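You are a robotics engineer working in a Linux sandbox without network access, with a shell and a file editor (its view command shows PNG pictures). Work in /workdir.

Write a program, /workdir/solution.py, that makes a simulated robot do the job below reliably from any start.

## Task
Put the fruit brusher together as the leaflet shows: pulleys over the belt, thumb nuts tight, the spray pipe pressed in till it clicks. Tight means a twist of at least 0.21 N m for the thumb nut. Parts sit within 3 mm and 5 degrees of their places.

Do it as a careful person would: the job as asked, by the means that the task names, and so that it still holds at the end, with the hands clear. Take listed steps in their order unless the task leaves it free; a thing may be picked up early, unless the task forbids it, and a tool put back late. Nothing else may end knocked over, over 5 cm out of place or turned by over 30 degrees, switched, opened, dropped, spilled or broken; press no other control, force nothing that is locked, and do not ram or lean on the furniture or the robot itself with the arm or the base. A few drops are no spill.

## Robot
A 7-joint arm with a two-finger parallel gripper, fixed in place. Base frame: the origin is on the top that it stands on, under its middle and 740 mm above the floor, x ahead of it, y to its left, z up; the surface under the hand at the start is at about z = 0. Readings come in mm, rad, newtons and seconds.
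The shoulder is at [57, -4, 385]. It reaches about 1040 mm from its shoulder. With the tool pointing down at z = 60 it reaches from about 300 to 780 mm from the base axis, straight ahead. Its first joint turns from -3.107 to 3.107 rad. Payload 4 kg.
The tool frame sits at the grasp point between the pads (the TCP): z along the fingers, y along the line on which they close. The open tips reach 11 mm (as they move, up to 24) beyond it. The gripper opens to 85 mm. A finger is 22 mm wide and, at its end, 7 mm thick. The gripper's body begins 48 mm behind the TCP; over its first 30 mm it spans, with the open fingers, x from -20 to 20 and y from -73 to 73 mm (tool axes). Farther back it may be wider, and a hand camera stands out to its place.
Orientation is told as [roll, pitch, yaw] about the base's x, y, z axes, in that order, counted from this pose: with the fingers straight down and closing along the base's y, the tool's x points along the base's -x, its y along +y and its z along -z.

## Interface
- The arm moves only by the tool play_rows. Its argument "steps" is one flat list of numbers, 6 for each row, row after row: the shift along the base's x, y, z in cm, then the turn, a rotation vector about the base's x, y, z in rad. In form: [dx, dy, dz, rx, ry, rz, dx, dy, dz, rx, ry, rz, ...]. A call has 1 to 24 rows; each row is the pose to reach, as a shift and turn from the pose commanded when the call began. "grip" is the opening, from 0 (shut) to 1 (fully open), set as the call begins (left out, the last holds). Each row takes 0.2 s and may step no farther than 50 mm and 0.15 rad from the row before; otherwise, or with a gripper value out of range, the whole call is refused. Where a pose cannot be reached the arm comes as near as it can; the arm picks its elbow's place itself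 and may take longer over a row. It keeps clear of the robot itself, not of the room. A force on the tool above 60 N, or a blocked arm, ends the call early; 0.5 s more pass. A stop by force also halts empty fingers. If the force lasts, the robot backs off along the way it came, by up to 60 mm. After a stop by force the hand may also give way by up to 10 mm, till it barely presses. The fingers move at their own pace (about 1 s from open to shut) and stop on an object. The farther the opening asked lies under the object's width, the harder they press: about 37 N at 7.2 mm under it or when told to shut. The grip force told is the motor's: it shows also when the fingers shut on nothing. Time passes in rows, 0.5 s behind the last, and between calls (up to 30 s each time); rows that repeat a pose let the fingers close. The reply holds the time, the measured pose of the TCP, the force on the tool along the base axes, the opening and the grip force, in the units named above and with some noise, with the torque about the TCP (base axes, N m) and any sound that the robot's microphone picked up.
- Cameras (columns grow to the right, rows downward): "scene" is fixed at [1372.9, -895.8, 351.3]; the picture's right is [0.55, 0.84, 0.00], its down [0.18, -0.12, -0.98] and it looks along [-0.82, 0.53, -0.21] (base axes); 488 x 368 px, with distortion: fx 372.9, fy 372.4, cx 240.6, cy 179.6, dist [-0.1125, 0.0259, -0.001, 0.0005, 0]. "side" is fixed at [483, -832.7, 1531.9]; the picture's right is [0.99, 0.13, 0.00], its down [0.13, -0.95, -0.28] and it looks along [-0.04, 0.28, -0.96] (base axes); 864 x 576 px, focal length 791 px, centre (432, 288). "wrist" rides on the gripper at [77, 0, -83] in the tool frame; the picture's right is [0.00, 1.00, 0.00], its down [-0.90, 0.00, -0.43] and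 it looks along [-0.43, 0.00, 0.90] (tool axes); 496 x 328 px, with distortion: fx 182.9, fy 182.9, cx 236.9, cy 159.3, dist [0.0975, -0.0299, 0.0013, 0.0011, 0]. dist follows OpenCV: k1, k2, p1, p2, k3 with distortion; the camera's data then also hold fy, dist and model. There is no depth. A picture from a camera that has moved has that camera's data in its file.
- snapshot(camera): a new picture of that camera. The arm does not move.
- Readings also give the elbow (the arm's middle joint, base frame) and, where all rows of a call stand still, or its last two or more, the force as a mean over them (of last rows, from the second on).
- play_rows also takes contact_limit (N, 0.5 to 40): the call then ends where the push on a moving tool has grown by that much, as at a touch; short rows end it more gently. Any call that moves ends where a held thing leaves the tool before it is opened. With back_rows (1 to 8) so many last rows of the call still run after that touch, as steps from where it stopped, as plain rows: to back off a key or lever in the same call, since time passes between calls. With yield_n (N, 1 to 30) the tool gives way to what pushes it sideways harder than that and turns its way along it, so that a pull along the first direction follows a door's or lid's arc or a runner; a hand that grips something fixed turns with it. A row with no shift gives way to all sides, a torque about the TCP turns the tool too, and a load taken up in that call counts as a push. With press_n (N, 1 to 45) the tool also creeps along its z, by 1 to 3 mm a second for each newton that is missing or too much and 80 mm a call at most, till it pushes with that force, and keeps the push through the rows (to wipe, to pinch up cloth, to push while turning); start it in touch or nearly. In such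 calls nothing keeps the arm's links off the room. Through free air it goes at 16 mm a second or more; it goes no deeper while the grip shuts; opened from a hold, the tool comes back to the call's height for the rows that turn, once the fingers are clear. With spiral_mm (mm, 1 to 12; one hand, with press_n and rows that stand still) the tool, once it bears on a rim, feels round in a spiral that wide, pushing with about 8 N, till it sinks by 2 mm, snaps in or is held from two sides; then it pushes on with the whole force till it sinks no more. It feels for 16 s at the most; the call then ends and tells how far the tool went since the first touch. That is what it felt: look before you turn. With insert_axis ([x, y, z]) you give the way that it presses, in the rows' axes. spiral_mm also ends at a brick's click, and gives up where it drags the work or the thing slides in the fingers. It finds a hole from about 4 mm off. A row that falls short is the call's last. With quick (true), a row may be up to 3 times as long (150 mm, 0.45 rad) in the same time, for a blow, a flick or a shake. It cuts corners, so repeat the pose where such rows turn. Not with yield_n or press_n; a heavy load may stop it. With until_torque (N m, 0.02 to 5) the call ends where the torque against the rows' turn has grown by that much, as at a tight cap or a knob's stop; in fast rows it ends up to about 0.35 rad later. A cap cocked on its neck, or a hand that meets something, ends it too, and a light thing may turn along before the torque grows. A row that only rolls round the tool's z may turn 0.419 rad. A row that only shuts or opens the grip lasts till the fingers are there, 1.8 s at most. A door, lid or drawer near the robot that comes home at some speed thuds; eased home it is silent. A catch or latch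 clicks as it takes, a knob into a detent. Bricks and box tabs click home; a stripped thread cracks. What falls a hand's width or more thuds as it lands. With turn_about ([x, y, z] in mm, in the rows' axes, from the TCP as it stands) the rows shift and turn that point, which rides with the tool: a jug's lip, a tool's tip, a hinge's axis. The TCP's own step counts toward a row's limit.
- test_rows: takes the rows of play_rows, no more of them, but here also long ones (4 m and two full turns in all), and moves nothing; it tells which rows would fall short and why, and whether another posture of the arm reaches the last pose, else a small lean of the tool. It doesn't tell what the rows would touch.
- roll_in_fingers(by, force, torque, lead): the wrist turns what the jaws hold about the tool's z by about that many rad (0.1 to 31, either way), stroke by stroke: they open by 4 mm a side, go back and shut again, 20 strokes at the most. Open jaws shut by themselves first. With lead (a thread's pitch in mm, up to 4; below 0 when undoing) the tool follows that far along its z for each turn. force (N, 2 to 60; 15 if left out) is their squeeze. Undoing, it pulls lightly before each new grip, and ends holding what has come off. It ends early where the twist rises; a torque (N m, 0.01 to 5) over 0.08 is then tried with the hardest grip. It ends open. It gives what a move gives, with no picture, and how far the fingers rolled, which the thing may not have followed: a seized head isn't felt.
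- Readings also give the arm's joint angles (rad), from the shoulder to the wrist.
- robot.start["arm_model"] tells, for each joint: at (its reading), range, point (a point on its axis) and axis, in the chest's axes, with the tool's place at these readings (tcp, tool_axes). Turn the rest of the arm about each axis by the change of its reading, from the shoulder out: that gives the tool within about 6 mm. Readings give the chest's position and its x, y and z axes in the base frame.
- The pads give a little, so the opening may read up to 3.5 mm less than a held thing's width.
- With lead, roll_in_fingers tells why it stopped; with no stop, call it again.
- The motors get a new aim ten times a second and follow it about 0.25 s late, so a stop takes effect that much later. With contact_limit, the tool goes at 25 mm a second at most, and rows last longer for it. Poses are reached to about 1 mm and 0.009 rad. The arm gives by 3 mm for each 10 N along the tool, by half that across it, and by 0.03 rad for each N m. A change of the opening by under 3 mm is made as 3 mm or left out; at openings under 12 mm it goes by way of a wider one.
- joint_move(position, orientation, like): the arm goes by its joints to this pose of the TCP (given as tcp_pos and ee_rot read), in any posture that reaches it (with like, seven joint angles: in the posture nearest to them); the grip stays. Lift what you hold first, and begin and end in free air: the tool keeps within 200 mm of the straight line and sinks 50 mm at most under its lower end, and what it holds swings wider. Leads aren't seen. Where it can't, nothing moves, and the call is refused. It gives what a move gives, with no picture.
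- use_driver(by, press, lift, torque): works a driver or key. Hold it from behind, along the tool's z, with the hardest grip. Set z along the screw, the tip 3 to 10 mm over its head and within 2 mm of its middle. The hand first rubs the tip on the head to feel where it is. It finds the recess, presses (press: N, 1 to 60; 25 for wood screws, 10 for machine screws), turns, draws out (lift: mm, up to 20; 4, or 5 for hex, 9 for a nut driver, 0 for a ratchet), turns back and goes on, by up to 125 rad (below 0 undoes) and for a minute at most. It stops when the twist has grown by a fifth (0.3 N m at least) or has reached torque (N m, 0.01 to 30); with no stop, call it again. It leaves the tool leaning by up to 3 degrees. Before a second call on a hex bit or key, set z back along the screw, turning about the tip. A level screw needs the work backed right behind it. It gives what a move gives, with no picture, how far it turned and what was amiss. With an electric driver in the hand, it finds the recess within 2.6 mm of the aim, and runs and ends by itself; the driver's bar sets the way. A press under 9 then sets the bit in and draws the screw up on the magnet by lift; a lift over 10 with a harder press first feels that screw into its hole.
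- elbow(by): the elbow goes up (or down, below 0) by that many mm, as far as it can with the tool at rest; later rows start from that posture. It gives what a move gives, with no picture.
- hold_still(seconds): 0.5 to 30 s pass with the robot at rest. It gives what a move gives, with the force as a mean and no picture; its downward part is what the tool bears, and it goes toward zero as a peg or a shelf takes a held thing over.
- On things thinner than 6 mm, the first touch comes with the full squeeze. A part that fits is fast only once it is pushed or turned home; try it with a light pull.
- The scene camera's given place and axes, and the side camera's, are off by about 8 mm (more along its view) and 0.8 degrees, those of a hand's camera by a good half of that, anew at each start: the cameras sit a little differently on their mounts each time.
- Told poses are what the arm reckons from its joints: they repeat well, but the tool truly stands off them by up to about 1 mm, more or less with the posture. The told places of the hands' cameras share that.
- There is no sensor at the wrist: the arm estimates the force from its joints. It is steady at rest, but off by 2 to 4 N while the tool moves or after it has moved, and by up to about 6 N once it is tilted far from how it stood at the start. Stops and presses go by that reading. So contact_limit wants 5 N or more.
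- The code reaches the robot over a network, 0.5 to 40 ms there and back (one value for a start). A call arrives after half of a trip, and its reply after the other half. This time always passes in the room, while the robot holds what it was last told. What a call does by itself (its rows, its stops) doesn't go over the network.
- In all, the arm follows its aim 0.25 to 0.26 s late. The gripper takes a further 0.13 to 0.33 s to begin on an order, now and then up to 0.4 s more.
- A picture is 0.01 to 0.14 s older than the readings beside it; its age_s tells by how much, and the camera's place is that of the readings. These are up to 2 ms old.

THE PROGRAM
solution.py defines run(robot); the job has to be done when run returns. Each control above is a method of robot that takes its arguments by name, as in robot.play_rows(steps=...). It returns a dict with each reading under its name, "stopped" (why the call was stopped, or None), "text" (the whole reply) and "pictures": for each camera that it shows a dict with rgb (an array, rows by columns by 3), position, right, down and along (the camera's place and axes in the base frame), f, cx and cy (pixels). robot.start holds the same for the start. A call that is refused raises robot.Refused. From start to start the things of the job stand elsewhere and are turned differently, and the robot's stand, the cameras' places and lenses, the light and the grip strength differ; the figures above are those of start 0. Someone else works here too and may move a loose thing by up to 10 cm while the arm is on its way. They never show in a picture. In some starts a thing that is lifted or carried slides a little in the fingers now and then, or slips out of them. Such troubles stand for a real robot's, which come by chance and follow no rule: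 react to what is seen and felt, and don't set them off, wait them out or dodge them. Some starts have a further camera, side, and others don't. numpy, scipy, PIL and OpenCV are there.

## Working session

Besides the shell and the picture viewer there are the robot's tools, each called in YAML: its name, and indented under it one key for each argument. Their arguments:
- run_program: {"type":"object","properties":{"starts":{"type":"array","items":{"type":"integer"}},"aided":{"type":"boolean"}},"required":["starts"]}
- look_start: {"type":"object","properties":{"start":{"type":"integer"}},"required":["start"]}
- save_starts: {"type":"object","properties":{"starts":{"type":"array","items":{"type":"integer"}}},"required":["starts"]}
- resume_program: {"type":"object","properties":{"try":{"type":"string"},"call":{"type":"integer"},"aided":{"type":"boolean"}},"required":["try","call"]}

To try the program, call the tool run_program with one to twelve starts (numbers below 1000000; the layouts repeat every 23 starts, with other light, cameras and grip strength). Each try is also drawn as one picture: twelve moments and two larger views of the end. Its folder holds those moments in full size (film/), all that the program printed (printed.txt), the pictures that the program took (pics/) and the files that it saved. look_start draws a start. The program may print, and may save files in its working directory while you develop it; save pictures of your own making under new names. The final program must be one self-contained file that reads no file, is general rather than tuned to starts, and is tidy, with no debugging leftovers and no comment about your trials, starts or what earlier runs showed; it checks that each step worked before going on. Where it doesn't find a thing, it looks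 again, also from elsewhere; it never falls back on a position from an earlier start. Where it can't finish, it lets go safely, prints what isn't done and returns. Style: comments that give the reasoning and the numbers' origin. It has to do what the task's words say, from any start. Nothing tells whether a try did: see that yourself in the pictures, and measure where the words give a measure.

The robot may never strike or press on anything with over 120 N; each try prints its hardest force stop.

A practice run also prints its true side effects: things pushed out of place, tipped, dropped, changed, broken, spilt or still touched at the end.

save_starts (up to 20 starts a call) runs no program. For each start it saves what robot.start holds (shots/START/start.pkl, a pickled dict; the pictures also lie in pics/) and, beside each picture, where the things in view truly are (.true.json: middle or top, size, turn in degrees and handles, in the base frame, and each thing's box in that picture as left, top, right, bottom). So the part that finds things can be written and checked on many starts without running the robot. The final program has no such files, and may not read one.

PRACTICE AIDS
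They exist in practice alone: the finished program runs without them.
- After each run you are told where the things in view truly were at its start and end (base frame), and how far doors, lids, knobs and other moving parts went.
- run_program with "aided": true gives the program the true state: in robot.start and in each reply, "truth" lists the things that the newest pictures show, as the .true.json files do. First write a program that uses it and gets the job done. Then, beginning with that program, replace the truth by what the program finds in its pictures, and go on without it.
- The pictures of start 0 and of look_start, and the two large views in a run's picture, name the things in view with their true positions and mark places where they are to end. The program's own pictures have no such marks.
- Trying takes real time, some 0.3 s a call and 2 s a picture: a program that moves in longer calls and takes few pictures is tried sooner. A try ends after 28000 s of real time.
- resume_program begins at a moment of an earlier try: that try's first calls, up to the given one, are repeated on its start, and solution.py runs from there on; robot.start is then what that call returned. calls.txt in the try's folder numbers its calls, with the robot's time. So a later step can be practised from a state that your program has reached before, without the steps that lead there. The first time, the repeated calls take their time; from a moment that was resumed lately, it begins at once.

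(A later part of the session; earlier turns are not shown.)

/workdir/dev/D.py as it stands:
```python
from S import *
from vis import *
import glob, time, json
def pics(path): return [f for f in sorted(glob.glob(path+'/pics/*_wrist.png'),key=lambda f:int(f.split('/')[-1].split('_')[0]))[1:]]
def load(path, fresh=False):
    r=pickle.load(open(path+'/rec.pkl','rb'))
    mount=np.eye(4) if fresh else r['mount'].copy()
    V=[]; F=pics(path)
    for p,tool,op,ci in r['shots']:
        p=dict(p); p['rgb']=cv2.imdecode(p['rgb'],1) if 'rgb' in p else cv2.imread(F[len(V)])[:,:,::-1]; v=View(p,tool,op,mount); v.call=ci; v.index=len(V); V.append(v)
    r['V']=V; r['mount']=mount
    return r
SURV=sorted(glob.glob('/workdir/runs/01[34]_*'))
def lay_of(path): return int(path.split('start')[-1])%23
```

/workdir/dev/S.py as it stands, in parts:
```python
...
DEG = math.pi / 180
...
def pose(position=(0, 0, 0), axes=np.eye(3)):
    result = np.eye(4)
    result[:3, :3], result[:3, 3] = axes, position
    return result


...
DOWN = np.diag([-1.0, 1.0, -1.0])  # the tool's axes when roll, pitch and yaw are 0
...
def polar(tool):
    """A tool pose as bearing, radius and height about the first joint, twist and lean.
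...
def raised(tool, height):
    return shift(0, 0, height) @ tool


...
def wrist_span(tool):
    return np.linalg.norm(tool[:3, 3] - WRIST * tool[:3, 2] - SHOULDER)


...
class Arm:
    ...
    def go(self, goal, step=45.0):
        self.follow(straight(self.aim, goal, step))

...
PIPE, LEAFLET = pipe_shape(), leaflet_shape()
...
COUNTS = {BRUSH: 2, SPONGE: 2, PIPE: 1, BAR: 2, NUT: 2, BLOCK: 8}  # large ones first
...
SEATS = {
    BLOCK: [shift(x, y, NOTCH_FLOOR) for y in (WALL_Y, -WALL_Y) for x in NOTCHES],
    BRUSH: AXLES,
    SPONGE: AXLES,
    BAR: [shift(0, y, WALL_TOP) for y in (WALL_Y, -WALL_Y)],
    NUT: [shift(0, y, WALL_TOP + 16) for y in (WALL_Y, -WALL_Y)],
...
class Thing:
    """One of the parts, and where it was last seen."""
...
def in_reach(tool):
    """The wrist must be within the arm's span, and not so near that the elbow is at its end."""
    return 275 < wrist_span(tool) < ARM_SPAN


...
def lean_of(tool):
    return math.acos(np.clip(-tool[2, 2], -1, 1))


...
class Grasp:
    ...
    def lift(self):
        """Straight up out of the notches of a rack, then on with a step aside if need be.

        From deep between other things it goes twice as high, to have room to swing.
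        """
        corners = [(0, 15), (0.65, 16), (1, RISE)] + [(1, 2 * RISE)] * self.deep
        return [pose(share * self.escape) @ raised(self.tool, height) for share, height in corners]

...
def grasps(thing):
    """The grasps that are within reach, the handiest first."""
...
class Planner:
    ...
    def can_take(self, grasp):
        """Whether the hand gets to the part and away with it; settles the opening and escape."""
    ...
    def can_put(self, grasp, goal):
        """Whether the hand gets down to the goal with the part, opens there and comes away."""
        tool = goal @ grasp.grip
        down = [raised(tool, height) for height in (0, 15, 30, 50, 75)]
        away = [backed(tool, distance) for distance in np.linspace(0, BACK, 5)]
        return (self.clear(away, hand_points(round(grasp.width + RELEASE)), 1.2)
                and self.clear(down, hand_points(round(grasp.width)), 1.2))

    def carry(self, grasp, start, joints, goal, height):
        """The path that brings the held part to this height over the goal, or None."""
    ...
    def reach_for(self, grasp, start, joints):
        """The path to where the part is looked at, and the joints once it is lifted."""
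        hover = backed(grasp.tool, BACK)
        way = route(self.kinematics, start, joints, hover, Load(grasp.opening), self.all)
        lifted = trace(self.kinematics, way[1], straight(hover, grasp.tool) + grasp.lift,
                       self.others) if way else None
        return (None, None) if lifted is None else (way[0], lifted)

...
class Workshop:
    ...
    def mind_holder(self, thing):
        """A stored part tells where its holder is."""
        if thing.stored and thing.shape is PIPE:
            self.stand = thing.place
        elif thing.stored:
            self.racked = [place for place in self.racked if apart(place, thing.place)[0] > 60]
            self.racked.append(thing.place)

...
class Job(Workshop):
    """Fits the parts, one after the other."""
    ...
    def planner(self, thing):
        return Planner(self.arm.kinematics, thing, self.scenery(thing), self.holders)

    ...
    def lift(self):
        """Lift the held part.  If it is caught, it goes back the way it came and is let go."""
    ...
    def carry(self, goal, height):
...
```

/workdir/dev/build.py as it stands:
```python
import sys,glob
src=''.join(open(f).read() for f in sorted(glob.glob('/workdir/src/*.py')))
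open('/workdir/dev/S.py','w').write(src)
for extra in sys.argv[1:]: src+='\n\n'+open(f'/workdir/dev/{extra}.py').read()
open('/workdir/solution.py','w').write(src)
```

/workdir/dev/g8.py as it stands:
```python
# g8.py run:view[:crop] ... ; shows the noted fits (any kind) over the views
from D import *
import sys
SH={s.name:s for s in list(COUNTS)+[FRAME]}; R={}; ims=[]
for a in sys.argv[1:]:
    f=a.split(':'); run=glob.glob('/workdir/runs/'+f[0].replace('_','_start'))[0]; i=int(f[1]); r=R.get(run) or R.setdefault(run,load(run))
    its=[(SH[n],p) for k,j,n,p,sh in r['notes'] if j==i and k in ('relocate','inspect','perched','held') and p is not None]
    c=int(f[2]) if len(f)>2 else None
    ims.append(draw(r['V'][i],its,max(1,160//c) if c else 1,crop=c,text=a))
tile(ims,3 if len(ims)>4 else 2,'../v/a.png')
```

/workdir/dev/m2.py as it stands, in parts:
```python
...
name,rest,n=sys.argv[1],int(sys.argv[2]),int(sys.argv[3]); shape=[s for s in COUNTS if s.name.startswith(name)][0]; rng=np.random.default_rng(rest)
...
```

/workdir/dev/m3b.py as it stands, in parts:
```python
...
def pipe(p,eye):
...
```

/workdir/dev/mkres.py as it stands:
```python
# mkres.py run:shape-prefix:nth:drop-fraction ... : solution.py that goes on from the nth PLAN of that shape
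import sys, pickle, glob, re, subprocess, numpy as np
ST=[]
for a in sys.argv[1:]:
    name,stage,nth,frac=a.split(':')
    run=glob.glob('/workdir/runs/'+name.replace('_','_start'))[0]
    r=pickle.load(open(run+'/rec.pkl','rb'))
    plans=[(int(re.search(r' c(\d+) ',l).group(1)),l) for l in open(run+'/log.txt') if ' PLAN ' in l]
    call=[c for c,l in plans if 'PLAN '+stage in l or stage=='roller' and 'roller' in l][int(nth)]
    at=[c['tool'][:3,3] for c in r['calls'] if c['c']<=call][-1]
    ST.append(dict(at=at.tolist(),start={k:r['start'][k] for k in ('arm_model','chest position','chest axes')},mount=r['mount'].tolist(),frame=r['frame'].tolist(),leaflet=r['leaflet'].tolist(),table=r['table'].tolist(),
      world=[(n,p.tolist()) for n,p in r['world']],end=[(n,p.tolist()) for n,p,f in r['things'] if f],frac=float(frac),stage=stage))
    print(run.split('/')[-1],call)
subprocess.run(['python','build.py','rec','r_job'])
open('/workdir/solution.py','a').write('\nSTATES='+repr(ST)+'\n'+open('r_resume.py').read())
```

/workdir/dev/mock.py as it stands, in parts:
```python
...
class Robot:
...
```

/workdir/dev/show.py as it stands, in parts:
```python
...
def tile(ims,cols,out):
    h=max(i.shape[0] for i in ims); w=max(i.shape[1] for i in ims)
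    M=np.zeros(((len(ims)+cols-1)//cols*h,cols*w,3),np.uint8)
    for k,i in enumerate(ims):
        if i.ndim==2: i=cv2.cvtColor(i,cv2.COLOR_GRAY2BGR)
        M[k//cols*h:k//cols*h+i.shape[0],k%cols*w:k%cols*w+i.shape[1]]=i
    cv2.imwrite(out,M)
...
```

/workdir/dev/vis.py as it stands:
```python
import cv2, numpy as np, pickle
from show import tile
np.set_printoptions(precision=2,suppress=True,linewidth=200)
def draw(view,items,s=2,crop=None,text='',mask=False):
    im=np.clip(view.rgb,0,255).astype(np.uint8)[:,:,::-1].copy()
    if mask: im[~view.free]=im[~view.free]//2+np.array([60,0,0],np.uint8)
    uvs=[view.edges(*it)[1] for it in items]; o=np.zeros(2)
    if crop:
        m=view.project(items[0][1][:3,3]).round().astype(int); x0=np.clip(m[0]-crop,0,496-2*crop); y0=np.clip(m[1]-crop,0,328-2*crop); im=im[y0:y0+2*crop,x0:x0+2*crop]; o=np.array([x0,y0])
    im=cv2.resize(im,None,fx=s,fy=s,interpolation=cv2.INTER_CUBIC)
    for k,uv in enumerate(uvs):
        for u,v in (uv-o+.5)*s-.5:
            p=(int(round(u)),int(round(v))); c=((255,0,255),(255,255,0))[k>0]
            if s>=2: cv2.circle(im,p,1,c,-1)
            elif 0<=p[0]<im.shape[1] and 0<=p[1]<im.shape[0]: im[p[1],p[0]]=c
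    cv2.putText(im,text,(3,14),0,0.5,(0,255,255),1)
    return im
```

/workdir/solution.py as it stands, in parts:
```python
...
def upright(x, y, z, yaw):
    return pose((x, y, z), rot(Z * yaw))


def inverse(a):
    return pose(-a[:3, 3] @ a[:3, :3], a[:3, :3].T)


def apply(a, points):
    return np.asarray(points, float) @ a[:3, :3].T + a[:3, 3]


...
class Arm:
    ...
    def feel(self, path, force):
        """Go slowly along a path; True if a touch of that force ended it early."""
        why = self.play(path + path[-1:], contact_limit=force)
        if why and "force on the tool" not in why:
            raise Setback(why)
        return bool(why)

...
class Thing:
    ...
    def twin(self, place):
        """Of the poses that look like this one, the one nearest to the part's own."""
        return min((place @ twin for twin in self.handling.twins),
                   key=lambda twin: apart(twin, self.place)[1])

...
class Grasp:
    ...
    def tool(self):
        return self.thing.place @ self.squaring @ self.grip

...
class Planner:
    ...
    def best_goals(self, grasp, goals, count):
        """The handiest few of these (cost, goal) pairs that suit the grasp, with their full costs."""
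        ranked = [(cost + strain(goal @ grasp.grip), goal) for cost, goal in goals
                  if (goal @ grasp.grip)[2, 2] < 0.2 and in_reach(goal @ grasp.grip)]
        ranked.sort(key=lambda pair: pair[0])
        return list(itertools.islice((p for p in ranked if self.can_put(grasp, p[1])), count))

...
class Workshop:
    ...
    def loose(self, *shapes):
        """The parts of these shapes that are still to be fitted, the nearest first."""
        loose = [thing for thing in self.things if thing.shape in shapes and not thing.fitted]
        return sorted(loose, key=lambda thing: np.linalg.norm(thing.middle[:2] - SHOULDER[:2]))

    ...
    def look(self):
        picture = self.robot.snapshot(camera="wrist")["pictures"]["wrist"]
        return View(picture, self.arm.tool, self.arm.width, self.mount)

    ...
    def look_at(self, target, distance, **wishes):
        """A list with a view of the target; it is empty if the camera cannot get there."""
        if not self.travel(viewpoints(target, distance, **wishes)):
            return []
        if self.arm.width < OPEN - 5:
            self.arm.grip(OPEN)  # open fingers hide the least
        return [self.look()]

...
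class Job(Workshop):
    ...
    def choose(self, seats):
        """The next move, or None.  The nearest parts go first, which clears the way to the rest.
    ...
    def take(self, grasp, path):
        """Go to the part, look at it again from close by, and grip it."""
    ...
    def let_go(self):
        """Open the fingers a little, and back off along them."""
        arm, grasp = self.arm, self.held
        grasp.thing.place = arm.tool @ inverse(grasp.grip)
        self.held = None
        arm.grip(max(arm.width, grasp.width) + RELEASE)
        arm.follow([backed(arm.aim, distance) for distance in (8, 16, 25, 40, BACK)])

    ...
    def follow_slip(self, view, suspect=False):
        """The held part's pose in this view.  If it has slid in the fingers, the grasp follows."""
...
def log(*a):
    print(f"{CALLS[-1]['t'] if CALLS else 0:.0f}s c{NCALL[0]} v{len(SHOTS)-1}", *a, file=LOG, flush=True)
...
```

```bash
cd /workdir; for d in $(ls -d runs/* | tail -6); do echo $d; grep -v "  frame " $d/log.txt | cut -c1-170 | head -40; done
```

```text
runs/029_start472
0s c0 v-1 PLAN spray pipe at [ 61.1 343.2 101.3] up 1 r371 lean 25>25 w12/29  to [-134.     0.   153.5] q3 0.7
926s c4 v0   reloc spray pipe 0.88 [ 0.  -1.4 -1.2  0.  -0.  -0.2]
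934s c9 v0 FORCED DROP [222.  -74.1 213.   -3.9   2.2 179. ]
934s c10 v0     heard: thud
939s c12 v0 SETBACK forced
950s c19 v3   reloc spray pipe 0.60 [-0.1 -1.1 -0.6  0.7  0.   0. ]
950s c19 v3 PLAN spray pipe at [261.7 448.5   5.9] up 0 r513 lean 0>0 w12/30  to ('table', array([230.2, 394. ,   9. ])) q3 0.0
955s c22 v4   reloc spray pipe 0.71 [ 0.1 -0.8  0.1  0.4 -0.  -0. ]
964s c28 v5   held 0.78 [-0.7  0.8  0.6 -0.2  0.2 -0.7] slid 0.78 [-0.7  0.8  0.6 -0.2  0.2 -0.7] 
964s c28 v5   held 0.78 [-0.7  0.8  0.6 -0.2  0.2 -0.7] slid 0.78 [-0.9  0.8  0.6 -0.2  0.1 -0.7] 
971s c33 v6   reloc spray pipe 0.75 [ 3.1  0.3  0.6 -0.  -0.  -0. ]
971s c33 v6 PLAN spray pipe at [230.8 394.3   5.9] up 0 r451 lean 0>0 w12/30  to ('table', array([230.2, 454. ,   9. ])) q3 -0.0
975s c36 v7   reloc spray pipe 0.69 [-0.   0.   0.3  0.2 -0.  -0. ]
984s c42 v8   held 0.70 [ 0.   1.3  0.9 -0.2  0.  -0.5] slid 0.70 [ 0.   1.3  0.9 -0.2  0.  -0.5] 
984s c42 v8   held 0.70 [ 0.   1.3  0.9 -0.2  0.  -0.5] slid 0.70 [ 0.9  1.2  0.9 -0.2  1.1 -1. ] 
992s c47 v9   reloc spray pipe 0.72 [ 3.1  0.8  1.   0.  -0.  -0. ]
992s c47 v9 PLAN spray pipe at [231.2 454.9   5.9] up 0 r507 lean 0>0 w12/30  to ('table', array([230.2, 514. ,   9. ])) q3 -0.0
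995s c50 v10   reloc spray pipe 0.70 [ 0.1 -0.4  0.2  0.1  0.  -0. ]
1004s c56 v11   held 0.76 [-0.7  0.7  0.8 -0.2  0.2 -0.5] slid 0.76 [-0.7  0.7  0.8 -0.2  0.2 -0.5] 
1004s c56 v11   held 0.76 [-0.7  0.7  0.8 -0.2  0.2 -0.5] slid 0.76 [-0.5  0.7  0.7 -0.2  0.5 -0.7] 
1011s c61 v12   reloc spray pipe 0.75 [ 3.3  0.1  1.   0.2 -0.  -0. ]
1011s c61 v12 PLAN spray pipe at [231.2 514.2   5.7] up 0 r563 lean 0>0 w12/30  to ('table', array([290.2, 514.1,   9. ])) q3 -0.0
1015s c64 v13   reloc spray pipe 0.71 [-0.4  0.3 -0.1  0.   0.   0. ]
1024s c70 v14   held 0.70 [-0.5  0.6  0.9 -0.2 -0.3 -0.5] slid 0.72 [-0.7  0.6  0.9 -0.2 -0.5 -0.4] 
1024s c70 v14   held 0.70 [-0.5  0.6  0.9 -0.2 -0.3 -0.5] slid 0.52 [ 4.5 -1.2  1.2 -0.4 -9.5 -4.1] 
1031s c75 v15   reloc spray pipe 0.69 [ 3.3  1.2  0.9  0.1 -0.  -0. ]
1031s c75 v15 PLAN spray pipe at [291.6 514.6   5.7] up 0 r587 lean 0>0 w12/30  to ('table', array([350.2, 514.1,   9. ])) q3 0.1
1035s c78 v16   reloc spray pipe 0.66 [-0.2  0.3 -0.2 -0.1  0.  -0. ]
1045s c84 v17   held 0.71 [-0.6  0.1  0.7 -0.3 -0.3 -0.4] slid 0.71 [-0.7  0.2  0.7 -0.3 -0.4 -0.3] 
1045s c84 v17   held 0.71 [-0.6  0.1  0.7 -0.3 -0.3 -0.4] slid 0.57 [-3.4 -0.8  0.8 -0.6 -8.5 -4.2] 
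1052s c89 v18   reloc spray pipe 0.60 [ 3.   0.9  0.6 -0.4 -0.  -0. ]
1055s c91 v18 SETBACK no spray pipe can be found and reached
1071s c98 v21   reloc spray pipe 0.61 [-0.4  0.1  0.2 -0.5  0.  -0. ]
1071s c98 v21 PLAN spray pipe at [351.  514.6   6.3] up -0 r610 lean 0>0 w12/30  to ('table', array([410.2, 514.1,   9. ])) q3 0.1
1076s c101 v22   reloc spray pipe 0.71 [ 0.5 -0.8  0.8  0.4 -0.  -0. ]
1085s c107 v23   held 0.64 [-0.3  0.7  1.1 -0.2 -0.4 -0.4] slid 0.64 [-0.4  0.7  1.1 -0.2 -0.5 -0.3] 
1085s c107 v23   held 0.64 [-0.3  0.7  1.1 -0.2 -0.4 -0.4] slid 0.56 [ 1.1 -0.7  1.2 -0.4 -8.3 -6.3] 
1093s c112 v24   reloc spray pipe 0.62 [ 3.3  0.5  0.5  0.2 -0.  -0. ]
1093s c112 v24 PLAN spray pipe at [410.8 513.9   5.7] up 0 r641 lean 0>0 w12/30  to ('table', array([470.2, 514.2,   9. ])) q3 0.3
1096s c115 v25   reloc spray pipe 0.64 [-0.3  1.2  0.1  0.1  0.  -0. ]
runs/030_start480
0s c0 v-1 PLAN spray pipe at [700.7 437.3  99.8] up 1 r771 lean 25>25 w12/29  to [-134.     0.   153.5] q3 0.2
984s c3 v0   reloc spray pipe 0.91 [-0.1  1.   0.1  0.   0.  -0.3]
994s c8 v0 FORCED DROP [119.8 -22.7 237.3   2.3   1.6 175.2]
994s c9 v0     heard: thud
998s c11 v0 SETBACK forced
1010s c18 v3   reloc spray pipe 0.72 [ 0.5 -0.  -0.8 -0.3 -0.  -0. ]
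1013s c20 v3 SETBACK no spray pipe can be found and reached
1025s c26 v6   reloc spray pipe 0.76 [ 0.8 -0.9 -1.2  0.  -0.  -0. ]
1028s c28 v6 SETBACK no spray pipe can be found and reached
1038s c34 v9   reloc spray pipe 0.70 [-0.1  0.1  0.1 -0.   0.  -0. ]
1041s c36 v9 SETBACK no spray pipe can be found and reached
1051s c42 v12   reloc spray pipe 0.73 [ 0.6 -0.1 -0.8 -0.4 -0.  -0. ]
1054s c44 v12 SETBACK no spray pipe can be found and reached
1066s c50 v15   reloc spray pipe 0.77 [ 0.7 -0.5 -1.1 -0.3 -0.  -0. ]
1069s c52 v15 END Not fitted: spray pipe (1 of 1)
runs/031_start469
0s c0 v-1 PLAN spray pipe at [-19.5 384.8 100.2] up 1 r419 lean 25>25 w12/29  to [-134.     0.   153.5] q3 0.7
864s c4 v0   reloc spray pipe 0.86 [-0.8 -0.3 -0.3  0.  -0.  -0.2]
874s c9 v0 FORCED DROP [ -43.4  -70.5  212.2   -3.5   -1.5 -179.6]
874s c10 v0     heard: thud
878s c12 v0 SETBACK forced
890s c19 v3   reloc spray pipe 0.61 [ 0.6 -0.5  0.2  1.1 -0.  -0. ]
894s c21 v3 SETBACK no spray pipe can be found and reached
907s c27 v6   reloc spray pipe 0.56 [ 0.4 -0.  -0.8 -0.2 -0.   0. ]
907s c27 v6 PLAN spray pipe at [330.2 467.1   5.6] up 0 r562 lean 0>0 w12/30  to ('table', array([389.5, 464.8,   9. ])) q3 0.1
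912s c30 v7   reloc spray pipe 0.59 [-94.4  -2.6  -7.7   0.2 -90.   -0.2]
912s c30 v7 SETBACK a spray pipe lies otherwise than planned
922s c33 v7 PLAN spray pipe at [322.8 470.5 100. ] up 1 r567 lean 25>25 w12/29  to [-134.     0.   153.5] q3 -0.0
927s c36 v8   reloc spray pipe 0.50 [  9.4  -1.4 -94.2  -0.1  90.    0.1]
927s c36 v8 SETBACK a spray pipe is not where it was
938s c43 v11   reloc spray pipe 0.59 [ 0.1 -0.9 -0.6  1.4 -0.   0. ]
942s c45 v11 SETBACK no spray pipe can be found and reached
954s c51 v14   reloc spray pipe 0.61 [ 0.1 -1.   0.8  1.1 -0.   0. ]
958s c53 v14 SETBACK no spray pipe can be found and reached
972s c59 v17   reloc spray pipe 0.62 [ 0.   0.2  0.5 -0.2 -0.  -0. ]
976s c61 v17 SETBACK no spray pipe can be found and reached
988s c67 v20   reloc spray pipe 0.50 [ 0.2 -0.2  0.4  0.3 -0.   0. ]
989s c69 v21   reloc spray pipe 0.45 [-0.1 14.5  0.  -0.  -0.  -1. ]
1000s c73 v23   reloc spray pipe 0.52 [ 0.2  0.6 -0.3  0.1 -0.   0. ]
1002s c75 v24   reloc spray pipe 0.33 [12.5 17.8  0.1  0.  -0.  -0.2]
1002s c75 v24   perched spray pipe 0.31 [ -12.9 -249.8   86.8   64.2   79.6   54.7]
1038s c97 v35   reloc spray pipe 0.62 [ 0.   0.6  0.1 -0.2 -0.   0. ]
1040s c99 v35 END Not fitted: spray pipe (1 of 1)
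runs/032_start482
0s c0 v-1 PLAN spray pipe at [655.8 346.3 100.9] up 1 r689 lean 25>25 w12/29  to [-134.     0.   153.5] q3 0.9
883s c3 v0   reloc spray pipe 0.90 [-0.8  1.2 -1.   0.   0.  -0.1]
894s c8 v0 FORCED DROP [-119.3   -8.9  213.2   -0.8   -0.3 -179.9]
898s c11 v0 SETBACK forced
910s c18 v3   reloc spray pipe 0.50 [-94.  -13.6  -1.4  -0.3 -90.    0.3]
913s c20 v4   reloc spray pipe 0.37 [-0.1 -0.1 -0.1 -0.   0.   0.2]
922s c24 v6   reloc spray pipe 0.48 [-94.   -9.7  -0.9  -0.3 -90.    0.3]
925s c26 v7   reloc spray pipe 0.38 [-1.4  3.3  0.1  0.  -0.   3.7]
925s c26 v7   perched spray pipe 0.61 [-113.6  -78.6   99.    -1.2   -2.6  179.1]
942s c30 v9   perched spray pipe 0.53 [-114.1  -54.8   96.4   -0.1   -5.6   -1.1]
982s c34 v9 SETBACK no spray pipe can be found and reached
1026s c41 v12   perched spray pipe 0.17 [-127.8 -197.    92.9  -13.    57.7   74.2]
1063s c63 v23   reloc spray pipe 0.29 [-93.9  -4.4  25.   -0.5 -90.    0.5]
1070s c66 v24   reloc spray pipe 0.39 [17.1 14.4 -0.1  0.  -0.  -0.7]
1102s c89 v35   reloc spray pipe 0.55 [-94.1  -1.2  24.8  -0.2 -90.    0.2]
1102s c89 v35 PLAN spray pipe at [ -53.4 -433.8  100. ] up 1 r458 lean 25>25 w12/29  to [-134.     0.   153.5] q3 0.2
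1106s c92 v36   reloc spray pipe 0.35 [-9.3 -6.6  0.1 -0.   0.  -0.4]
1106s c92 v36 SETBACK a spray pipe is not where it was
1119s c99 v39   reloc spray pipe 0.44 [-12.9  -9.3  -0.5  -0.    0.    0.1]
1120s c101 v40   reloc spray pipe 0.38 [-29.2  -2.8  -0.    0.   -0.   -1.8]
1121s c103 v41   reloc spray pipe 0.45 [-12.4 -15.6  -0.1  -0.   -0.   -0. ]
1123s c105 v42   reloc spray pipe 0.40 [-13.1   3.3  -0.2  -0.   -0.   -0.3]
1126s c107 v43   reloc spray pipe 0.31 [-94.3  -2.3  28.9  -0.1 -90.    0.1]
1136s c111 v45   reloc spray pipe 0.48 [16.5 -7.5 -0.1 -0.  -0.   0.2]
1138s c113 v46   reloc spray pipe 0.46 [-19.7  -8.9  -0.2   0.    0.   -0.1]
1138s c113 v46   perched spray pipe 0.21 [-648.5  -88.7   27.8 -124.4    6.8  124.1]
1170s c135 v57   reloc spray pipe 0.53 [ 18.8   0.8 -94.2  -0.1 -90.   -0.1]
1174s c137 v57 SETBACK no spray pipe can be found and reached
1197s c146 v61   reloc spray pipe 0.46 [-93.9 -13.5   3.1  -4.7 -89.9   4.7]
1198s c148 v62   reloc spray pipe 0.41 [-28.3   2.2  -0.    0.    0.    2.1]
1201s c150 v63   reloc spray pipe 0.35 [-94.   10.  -10.3  -0.1 -90.    0.1]
1201s c150 v63   perched spray pipe 0.28 [-660.5   24.8   29.9   -0.4 -169.5    3.9]
1234s c172 v74   reloc spray pipe 0.53 [ 3.2  0.1 -0.4  0.  -0.   2.6]
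1234s c172 v74 PLAN spray pipe at [ 368.3 -105.1  106.1] up 1 r348 lean 25>25 w12/29  to [-134.     0.   153.5] q3 0.2
1238s c175 v75   reloc spray pipe 0.45 [-7.3  0.8  0.2 -0.   0.  -2.9]
1238s c175 v75 SETBACK a spray pipe is not where it was
1253s c183 v78   perched spray pipe 0.13 [-155.4 -218.6   77.1  -65.4  -27.8  -81.4]
1290s c205 v89   reloc spray pipe 0.38 [ 0.1  1.   3.4 -0.9  0.  -0. ]
1294s c207 v90   reloc spray pipe 0.31 [-93.9  -1.   15.7   4.7 -89.9  -4.7]
1296s c209 v91   reloc spray pipe 1.00 [ 20.1  -8.7 -93.9  -0.1 -90.   -0.1]
runs/033_start473
0s c0 v-1 PLAN spray pipe at [ 788.1 -197.1   99.8] up 1 r760 lean 33>33 w12/34  to [-134.     0.   153.5] q3 0.3
851s c3 v0   reloc spray pipe 0.89 [-0.3 -2.1  0.2 -0.   0.   0. ]
860s c8 v0 FORCED DROP [ 294.5  111.5  238.6   -0.    -0.4 -169.1]
860s c9 v0     heard: thud
864s c11 v0 SETBACK forced
877s c18 v3   reloc spray pipe 0.42 [-0.2  7.2 -2.6  1.2  0.   0. ]
886s c22 v5   reloc spray pipe 0.44 [ 0.1 -1.3 -0.1 -0.3 -0.   0. ]
886s c22 v5   perched spray pipe 0.59 [372.   87.3  31.9  28.8  71.3 -35.3]
901s c26 v7   perched spray pipe 0.62 [373.5  88.8  30.8  89.5 -32.1 111. ]
901s c26 v7 PLAN spray pipe at [ 833.1 -245.6   30.5] up 0 r815 lean 31>88 w12/41  to [-134.     0.   153.5] q3 -0.1
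911s c29 v8   reloc spray pipe 0.87 [-0.6  0.4 -0.7 -0.5  0.7  1.1]
924s c35 v9   held 0.70 [-0.1 -0.3 -0.9 -0.3 -0.3  0. ] slid 0.74 [ 0.1 -0.4 -0.8 -0.3  0.3  0.3] 
924s c35 v9   held 0.70 [-0.1 -0.3 -0.9 -0.3 -0.3  0. ] slid 0.68 [-0.5 -0.5 -0.9 -0.2 -0.4  0.1] 
928s c37 v9   insert 0 [-0.4 -0.1  2.7] [1.2, -3.4, 5.1] 
928s c38 v9     heard: snap
930s c39 v9 press 15 [0.1 0.6 1.7] [3.0, -1.4, 0.3]
933s c42 v10   inspect 0.69 [-0.6 -0.7 -0.5  0.4 -0.4  0.1]
938s c44 v10 END The fruit brusher is put together.
runs/034_start460
0s c0 v-1 PLAN spray pipe at [ 815.6 -199.8  100.8] up 1 r779 lean 33>33 w12/34  to [-134.     0.   153.5] q3 0.3
964s c3 v0   reloc spray pipe 0.83 [ 1.   0.3 -0.8  0.  -0.   0.2]
975s c8 v0 FORCED DROP [ 42.7  -6.2 234.1   2.5 -15.2  61.3]
979s c11 v0 SETBACK forced
991s c18 v3   reloc spray pipe 0.24 [-0.   0.1 -0.  -0.   0.   0. ]
995s c20 v4   perched spray pipe 0.34 [ -28.2 -214.3   74.9  -98.    52.1  -94.5]
1028s c42 v15   reloc spray pipe 1.00 [-15.6 -18.3 -94.    0.   90.   -0. ]
1032s c44 v15 SETBACK no spray pipe can be found and reached
1047s c50 v18   reloc spray pipe 0.22 [ -0.   17.3  -3.9 174.8   0.   -0. ]
1048s c52 v19   reloc spray pipe 0.30 [ 0.3 12.9  0.9 -0.5  0.   0. ]
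1051s c54 v20   perched spray pipe 0.49 [ 172.9 -204.3   58.7   42.4  -90.5  -21.2]
1068s c58 v22   perched spray pipe 0.09 [ 157.6 -200.9   53.4   42.   -98.9  -18. ]
1116s c98 v42   reloc spray pipe 0.23 [ -0.  -18.3   4.   -3.2   0.    0. ]
1118s c100 v42 SETBACK no spray pipe can be found and reached
1130s c106 v45   reloc spray pipe 0.19 [-94.    2.2   0.7   2.3 -90.   -2.3]
1139s c110 v47   reloc spray pipe 0.25 [-94.   -5.1 -13.2   4.6 -89.9  -4.6]
1139s c110 v47   perched spray pipe 0.24 [  56.5 -148.4  110.4   25.7   56.1 -123. ]
1189s c150 v66 SETBACK no spray pipe can be found and reached
1200s c156 v69   reloc spray pipe 0.21 [-0.1 -1.  -0.4 -0.8 -0.   0. ]
1204s c158 v70   perched spray pipe 0.46 [ -74.  -216.8   74.    42.    83.5   40.6]
1219s c162 v72   perched spray pipe 0.29 [ -87.8 -217.3   74.2  -95.6  -47.3   95.6]
1244s c184 v83   reloc spray pipe 0.58 [-0.2 -9.4 -0.1 -0.   0.  -0.2]
1244s c184 v83 PLAN spray pipe at [ 482.4 -135.3   99.9] up 1 r472 lean 25>25 w12/29  to [-134.     0.   153.5] q3 -0.0
1247s c187 v84   reloc spray pipe 0.53 [ -2.6  -4.9 -94.   -0.   90.    0. ]
1247s c187 v84 SETBACK a spray pipe lies otherwise than planned
1251s c189 v84 SETBACK no spray pipe can be found and reached
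1267s c196 v87   reloc spray pipe 0.31 [ 0.2  9.5  0.7 -0.6 -0.   0. ]
1268s c198 v88   reloc spray pipe 0.20 [ -0.1 -12.8   3.4  -3.8   0.    0. ]
1271s c200 v89   perched spray pipe 0.23 [ 166.  -186.7   82.5   26.4   79.4   43.6]
1329s c240 v108 END Not fitted: spray pipe (1 of 1)
```

```bash
cd /workdir/dev; python g8.py 029_472:3 030_480:2 031_469:3 032_482:2 034_460:1 034_460:2; cat mock.py | head -60
```

```text
import S, sys, time, pickle, numpy as np
from S import *
np.set_printoptions(precision=2,suppress=True,linewidth=200)
class Robot:
    class Refused(Exception): pass
    def __init__(s,start):
        s.start=start; s.k=Kinematics(start); s.q=np.array(start['joint angles']); s.aim=s.k.forward(s.q)[0]; s.w=85; s.t=0; s.hold=0; s.qmax=np.zeros(7); s.ease=0
    def reply(s,why=None):
        s.qmax=np.maximum(s.qmax,abs(s.q))
        return dict(tcp_pos=s.aim[:3,3],ee_rot=Rotation.from_matrix(s.aim[:3,:3]@DOWN).as_euler('xyz'),grip_width=s.w,text='heard: snap',wrist_force=0,stopped=why,time_s=s.t,**{'joint angles':s.q})
    def play_rows(s,steps,grip=None,**o):
        a=s.aim; last=a
        if grip is not None: s.w=max(grip*85,s.hold); s.t+=.6
        for r in np.reshape(steps,(-1,6)):
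            g=pose(a[:3,3]+10*r[:3],rot(r[3:])@a[:3,:3]); d=apart(g,last); assert d[0]<50 and d[1]<.15,d; last=g
            q=s.k.solve(s.q,g); s.t+=max(.2,d[0]/25*('contact_limit' in o))
            if q is None: return s.reply('out of reach')
            s.q=q; s.aim=g; s.qmax=np.maximum(s.qmax,abs(s.q))
        s.t+=.5
        return s.reply()
    def roll_in_fingers(s,**o): s.t+=200; return s.reply('twist')
    def joint_move(s,position,orientation,like):
        q=np.array(like); s.ease+=1
        for g in straight(s.k.forward(q)[0],s.aim): q=s.k.solve(q,g)
        s.q=q; return s.reply()
class M(Job):
    def look(s): return None
    def relocate(s,t,*a): s.mind_holder(t); return True
    def measure(s,goal,suspect): return goal@s.held.grip
    def confirm(s,t,seat): t.place=s.frame@seat; return True
    def follow_slip(s,v): pass
    def take(s,g,p): s.robot.hold=g.width; return Job.take(s,g,p)
    def hunt(s,*a): pass
    def survey(s):
        arm=s.arm; arm.go(raised(arm.aim, max(0, 390 - arm.aim[2, 3])))
        if arm.joints[1] < 0 or abs(arm.joints[2]) > 1.3: arm.ease_posture()
        s.frame,s.leaflet,items,_=s.W; s.order=[BRUSH,BRUSH,SPONGE,SPONGE]
        for n,p in items:
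            t=Thing([k for k in COUNTS if k.name==n][0],p); s.things.append(t); s.mind_holder(t)
        c=[apply(s.frame, (x, y, 0)) for x in (-627, 610) for y in (-262, 455)]
        s.table=cv2.convexHull(np.array(c,np.float32)[:,:2].copy()); s.rest()
def note(kind,*a):
    if kind=='plan':
        g,goal,seat,arm=a; r=polar(g.tool)[1]
        print(f"{g.thing.shape.name[:2] if seat is not None else g.thing.shape.name[:2].upper()}{r:.0f}/{lean_of(g.tool)/DEG:.0f}>{lean_of(goal@g.grip)/DEG:.0f}{'k' if g.askew else ''}",end=' ',flush=True)
    if kind=='slide': d=inverse(a[0])@a[1]; print('SLIDE',d[:2,3].round(),round(yaw_of(d)/DEG),end=' ')
    if kind=='setback': print('!',a[0],end=' ')
S.note=note
if __name__=='__main__':
  W=pickle.load(open('worlds.pkl','rb'))
  for path in list(W)[int(sys.argv[1]):int(sys.argv[2])]:
    r=Robot(W[path][3]); j=M(r); j.W=W[path]; t=time.time(); print('L',int(path.split('start')[-1])%23,end=': ')
    try: j.assemble()
    except GiveUp as e: print('GIVEUP',e,[(t.shape.name,t.middle.round()) for t in j.things if not t.fitted][-3:])
    print(j.report()[:30],f'| sim {r.t:.0f} cpu {time.time()-t:.0f} ease {r.ease}',r.qmax)
```

View /workdir/v/a.png

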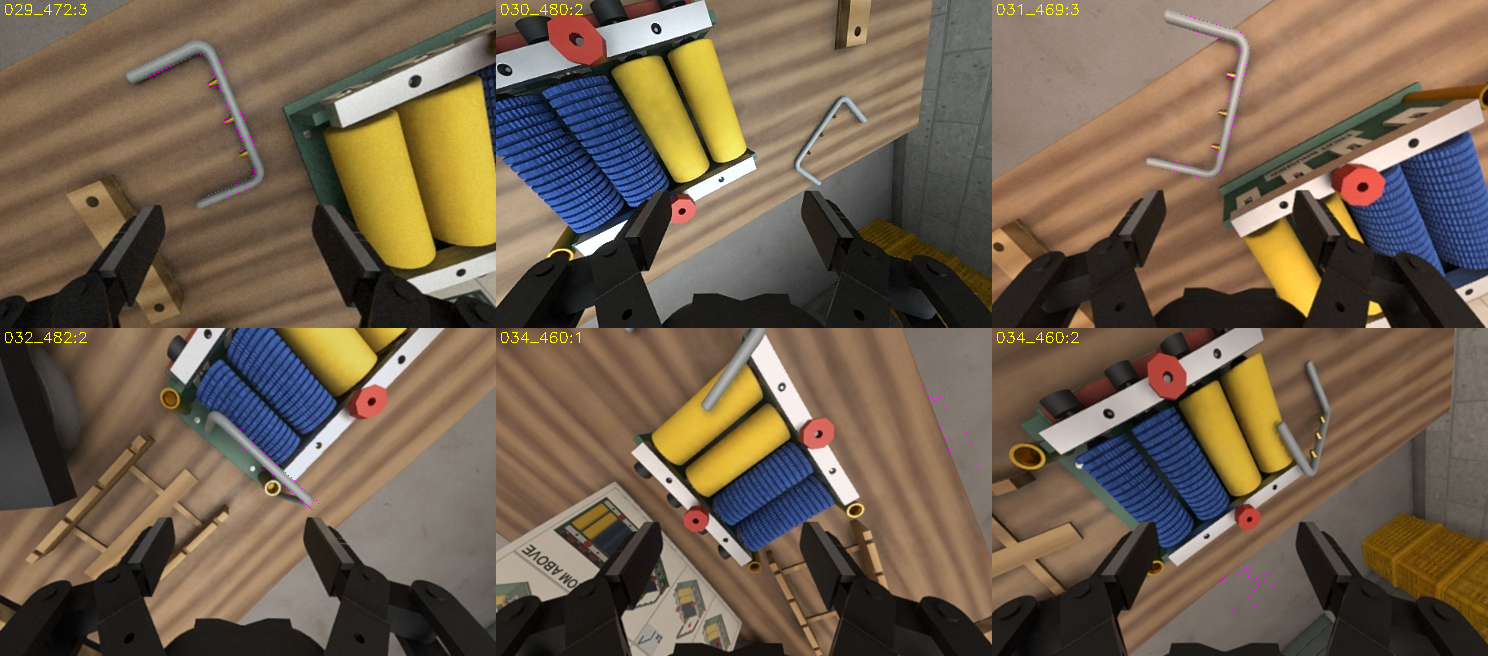

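```bash
cd /workdir/dev; cat m2.py; cat > m3.py <<'E'
# why can a flat pipe not be righted?  m3.py run view
from D import *
from mock import Robot
np.set_printoptions(precision=1,suppress=True,linewidth=200)
SH={s.name:s for s in COUNTS}
for a in sys.argv[1:] if (sys:=__import__('sys')) else 0:
    run=glob.glob('/workdir/runs/'+a.replace('_','_start'))[0]; r=pickle.load(open(run+'/rec.pkl','rb')); o=pickle.load(open('/workdir/runs/022_start'+a[4:]+'/rec.pkl','rb'))
    p=[n[3] for n in r['notes'] if n[0]=='relocate'][1]
    j=Job(Robot(o['start'])); j.frame,j.leaflet,j.table=o['frame'],o['leaflet'],o['table']
    for n,q in o['world']: j.mind_holder(Thing(SH[n],q))
    for n,q,f in o['things']:
        if n!=PIPE.name: t=Thing(SH[n],q); t.fitted=True; j.things.append(t)
    thing=Thing(PIPE,p); j.things.append(thing); j.arm.go(raised(j.arm.aim,60)); j.rest()
    pl=j.planner(thing); G=grasps(thing); T=[g for g in G if pl.can_take(g)]
    print(a,p[:3,3],'r',polar(pose(p[:3,3],DOWN))[1],len(G),len(T),'stand',j.stand[:3,3],j.stand[:3,0])
    for g in T[:6]:
        path,lifted=pl.reach_for(g,j.arm.aim,j.arm.joints); out=[]
        for base in (j.frame@SEATS[PIPE][0],j.stand):
            for t in thing.handling.twins:
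                q=base@t; ok=in_reach(q@g.grip); put=ok and pl.can_put(g,q); c=put and path and bool(pl.carry(g,g.lift[-1],lifted,q,34))
                out.append(f"{wrist_span(q@g.grip):.0f}:{int(ok)}{int(put)}{int(bool(c))}")
        print('  ',round(lean_of(g.tool)/DEG),round(polar(g.tool)[3],1),bool(path),*out)
E
python build.py; python m3.py 029_472 030_480 031_469
```

```text
# mock: one part lies fallen at a random free place; how many moves till it is in?
from mock import *
W=pickle.load(open('worlds.pkl','rb')); keys=list(W); SH={s.name:s for s in COUNTS}
name,rest,n=sys.argv[1],int(sys.argv[2]),int(sys.argv[3]); shape=[s for s in COUNTS if s.name.startswith(name)][0]; rng=np.random.default_rng(rest)
order=[BLOCK,BRUSH,SPONGE,BAR,NUT,PIPE]
for k in range(n):
    path=keys[rng.integers(len(keys))]; r=Robot(W[path][3]); j=M(r); j.W=W[path]; j.survey(); t=time.time()
    for sh in order[:order.index(shape)+1]:
        seats={BRUSH:AXLES[:2],SPONGE:AXLES[2:]}.get(sh,SEATS[sh]); L=j.loose(sh)
        for th,seat in list(zip(L,seats))[sh is shape:]: th.place=j.frame@seat; th.fitted=True
        if sh is shape: thing,seat=L[0],seats[0]
    R=shape.rests[rest] if rest<len(shape.rests) else shift(0,0,30)@turn(X,np.pi)
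    while 1:
        p=on_ground(j.frame,j.frame@upright(rng.uniform(-330,330),rng.uniform(-240,200),0,rng.uniform(0,7)))@R
        if Solids(j.scenery(thing)+j.holders).clearance(apply(p,shape.points)+[0,0,.3])>0 and inset(j.table,apply(p,shape.points[::9]))>0: break
    thing.place=p; print(name,rest,apply(inverse(j.frame),thing.middle)[:2].round(),end=' ')
    try: j.persist(lambda: j.fit_one([(shape,seat)])); print('ok %.0f'%(time.time()-t))
    except GiveUp as e: print('GIVEUP')
029_472 [261.7 448.5   5.9] r 491.73182339084866 618 2 stand [ 61.1 343.2 101.3] [ 1. -0.  0.]
   0 0.4 True 929:000 463:100 574:110 535:100
   0 -2.7 True 929:000 463:100 574:110 535:100
030_480 [795.1 199.7   5.5] r 761.7886442859337 270 0 stand [700.7 437.3  99.8] [-0.8 -0.6  0. ]
031_469 [330.  467.1   5.4] r 539.5225718940977 562 0 stand [-19.5 384.8 100.2] [ 1.  0. -0.]
```

```bash
cd /workdir/dev; python mkres.py 022_473:spray:0:-1; cat >> ../solution.py <<'E'
def _fit_all(self, shape):
    arm = self.arm; pipe, = self.loose(PIPE)
    grasp, path, goal, seat = self.choose([(PIPE, SEATS[PIPE][0])])
    self.take(grasp, path); self.lift()
    goal = pose(apply(self.frame, (250, -100, 96)), pipe.place[:3, :3]); goal = pipe.twin(goal)
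    self.carry(goal, 12)
    seen = self.follow_slip(self.look()); put = goal @ inverse(seen) @ arm.tool
    arm.go(raised(put, 6), 10); log('touch', arm.feel([raised(put, h) for h in (4, 3, 2, 1, 0, -1, -2, -3, -4)], 6), arm.tool[:3, 3] - put[:3, 3])
    grip = inverse(seen) @ self.look().tool; grasp.grip = inverse(goal) @ put
    self.let_go(); self.look(); self.robot.hold_still(seconds=3); self.look()
    pipe.place = goal
    self.look_at(pipe.middle, 260, twist=1.2, outward=0.5)
Job.fit_all = _fit_all
E
```

```text
022_start473 295
```

resume_program:
  try: "022_start473"
  call: 295

```text
start 473: the program ran to its end; ended at 869 s after 12 calls; force stops 0; side effects: none; picture: runs/035_start473/film.png
truly, at the start (base frame, mm): bearing block middle [602.0, -158.0, 15.0], turned -7.0 degrees; bearing block middle [540.0, -520.0, 15.0], turned -47.0 degrees; bearing block middle [640.0, -258.0, 15.0], turned 13.0 degrees; bearing block middle [639.0, -424.0, 15.0], turned -91.0 degrees; bearing block middle [486.0, -152.0, 15.0], turned 161.0 degrees; bearing block middle [704.0, -383.0, 15.0], turned 98.0 degrees; bearing block middle [715.0, -274.0, 15.0], turned 85.0 degrees; bearing block middle [725.0, -538.0, 15.0], turned -136.0 degrees; brush roller middle [148.0, -317.0, 33.0], turned -19.0 degrees; brush roller middle [1.0, -267.0, 33.0], turned -19.0 degrees; sponge roller middle [222.0, -342.0, 33.0], turned -19.0 degrees; sponge roller middle [75.0, -292.0, 33.0], turned -19.0 degrees; clamp bar middle [348.0, -524.0, 8.0], turned 2.0 degrees; clamp bar middle [690.0, -490.0, 8.0], turned -1.0 degrees; thumb nut middle [70.0, -485.0, 12.0], turned -71.0 degrees; thumb nut middle [180.0, -524.0, 12.0], turned -174.0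 degrees
truly, at the end (base frame, mm): bearing block middle [489.0, -420.0, 60.0], turned 0.0 degrees; bearing block middle [547.0, -250.0, 60.0], turned -180.0 degrees; bearing block middle [431.0, -420.0, 60.0], turned 180.0 degrees; bearing block middle [547.0, -420.0, 60.0], turned 180.0 degrees; bearing block middle [373.0, -421.0, 60.0], turned 0.0 degrees; brush roller middle [373.0, -325.0, 65.0], turned 0.0 degrees; brush roller middle [430.0, -324.0, 65.0], turned 0.0 degrees; sponge roller middle [489.0, -325.0, 65.0], turned 0.0 degrees; sponge roller middle [547.0, -325.0, 65.0], turned 0.0 degrees; clamp bar middle [460.0, -250.0, 83.0], turned 0.0 degrees; clamp bar middle [461.0, -420.0, 83.0], turned 0.0 degrees; thumb nut middle [460.0, -420.0, 102.0], turned -50.0 degrees; thumb nut middle [460.0, -250.0, 102.0], turned 171.0 degrees; spray pipe middle [786.0, -197.0, 57.0], turned 12.0 degrees; leaflet middle [422.0, -6.0, 133.0], turned -3.0 degrees
Stopped: there is no way to carry a spray pipe
Not fitted: spray pipe (1 of 1)
```

```bash
cd /workdir; d=$(ls -d runs/* | tail -1); cat $d/log.txt | cut -c1-170; cd dev; python - <<E
from D import *
F=sorted(glob.glob('../$d/pics/*_wrist.png'))[-4:]
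tile([cv2.imread(f) for f in F],2,'../v/a.png')
E
```

```text
851s c3 v0   reloc spray pipe 0.89 [-0.3 -2.3  0.2 -0.   0.   0. ]
868s c12 v0 END Not fitted: spray pipe (1 of 1)
```

View /workdir/v/a.png

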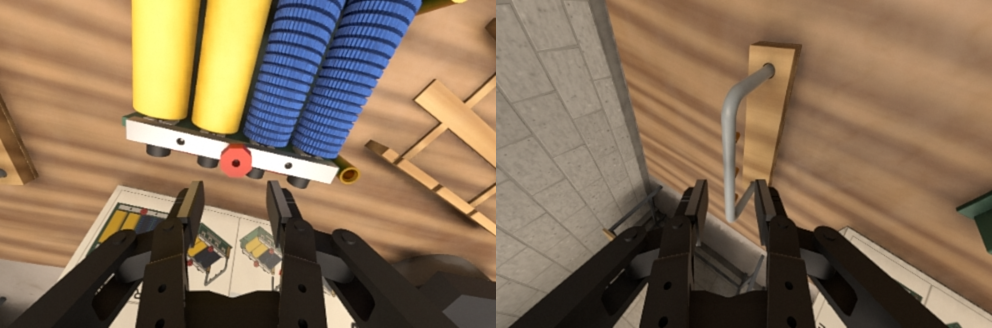

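```bash
cd /workdir/dev; python mkres.py 022_473:spray:0:-1; cat >> ../solution.py <<'E'
def _fit_all(self, shape):
    arm = self.arm; pipe, = self.loose(PIPE)
    grasp, path, goal, seat = self.choose([(PIPE, SEATS[PIPE][0])])
    self.take(grasp, path); self.lift()
    goals = [(0, self.frame @ upright(210, -100, 96, a * DEG)) for a in range(0, 360, 180)]
    goal = self.planner(pipe).best_goals(grasp, goals, 1)[0][1]
    self.carry(goal, 12)
    seen = self.follow_slip(self.look()); put = goal @ inverse(seen) @ arm.tool
    arm.go(raised(put, 6), 10); log('touch', arm.feel([raised(put, h) for h in (4, 3, 2, 1, 0, -1, -2, -3, -4)], 6), arm.tool[:3, 3] - put[:3, 3])
    self.look(); grasp.grip = inverse(goal) @ put
    self.let_go(); self.look(); self.robot.hold_still(seconds=3); self.look()
    pipe.place = goal
    self.look_at(pipe.middle, 260, twist=1.2, outward=0.5)
Job.fit_all = _fit_all
E
```

```text
022_start473 295
```

resume_program:
  try: "022_start473"
  call: 295

```text
start 473: the program ran to its end; ended at 882 s after 22 calls; force stops 0; side effects: none; picture: runs/036_start473/film.png
truly, at the start (base frame, mm): bearing block middle [602.0, -158.0, 15.0], turned -7.0 degrees; bearing block middle [540.0, -520.0, 15.0], turned -47.0 degrees; bearing block middle [640.0, -258.0, 15.0], turned 13.0 degrees; bearing block middle [639.0, -424.0, 15.0], turned -91.0 degrees; bearing block middle [486.0, -152.0, 15.0], turned 161.0 degrees; bearing block middle [704.0, -383.0, 15.0], turned 98.0 degrees; bearing block middle [715.0, -274.0, 15.0], turned 85.0 degrees; bearing block middle [725.0, -538.0, 15.0], turned -136.0 degrees; brush roller middle [148.0, -317.0, 33.0], turned -19.0 degrees; brush roller middle [1.0, -267.0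, 33.0], turned -19.0 degrees; sponge roller middle [222.0, -342.0, 33.0], turned -19.0 degrees; sponge roller middle [75.0, -292.0, 33.0], turned -19.0 degrees; clamp bar middle [348.0, -524.0, 8.0], turned 2.0 degrees; clamp bar middle [690.0, -490.0, 8.0], turned -1.0 degrees; thumb nut middle [70.0, -485.0, 12.0], turned -71.0 degrees; thumb nut middle [180.0, -524.0, 12.0], turned -174.0 degrees
truly, at the end (base frame, mm): bearing block middle [489.0, -420.0, 60.0], turned 0.0 degrees; bearing block middle [547.0, -250.0, 60.0], turned -180.0 degrees; bearing block middle [431.0, -420.0, 60.0], turned 180.0 degrees; bearing block middle [547.0, -420.0, 60.0], turned 180.0 degrees; bearing block middle [373.0, -421.0, 60.0], turned 0.0 degrees; brush roller middle [373.0, -325.0, 65.0], turned 0.0 degrees; brush roller middle [430.0, -324.0, 65.0], turned 0.0 degrees; sponge roller middle [489.0, -325.0, 65.0], turned 0.0 degrees; sponge roller middle [547.0, -325.0, 65.0], turned 0.0 degrees; clamp bar middle [460.0, -250.0, 83.0], turned 0.0 degrees; clamp bar middle [461.0, -420.0, 83.0], turned 0.0 degrees; thumb nut middle [460.0, -420.0, 102.0], turned -50.0 degrees; thumb nut middle [460.0, -250.0, 102.0], turned 171.0 degrees; spray pipe middle [670.0, -436.0, 51.0], turned 0.0 degrees; leaflet middle [422.0, -6.0, 133.0], turned -3.0 degrees
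Not fitted: spray pipe (1 of 1)
```

```bash
cd /workdir; d=$(ls -d runs/* | tail -1); cat $d/log.txt | cut -c1-170; cd dev; python - <<E
from D import *
F=sorted(glob.glob('../$d/pics/*_wrist.png'))[-4:]
tile([cv2.imread(f) for f in F],2,'../v/a.png')
E
```

```text
851s c3 v0   reloc spray pipe 0.89 [-0.3 -2.3  0.2 -0.   0.   0. ]
862s c9 v1   held 0.83 [ 0.3 -0.1 -0.1  0.2  0.7 -0.3] slid 0.84 [ 0.4 -0.  -0.1  0.2  0.7 -0.3] 
862s c9 v1   held 0.83 [ 0.3 -0.1 -0.1  0.2  0.7 -0.3] slid 0.83 [ 0.3 -0.1 -0.2  0.2  0.7 -0.4] 
866s c11 v1 touch False [ 0.   0.2 -2.3]
881s c21 v5 END Not fitted: spray pipe (1 of 1)
```

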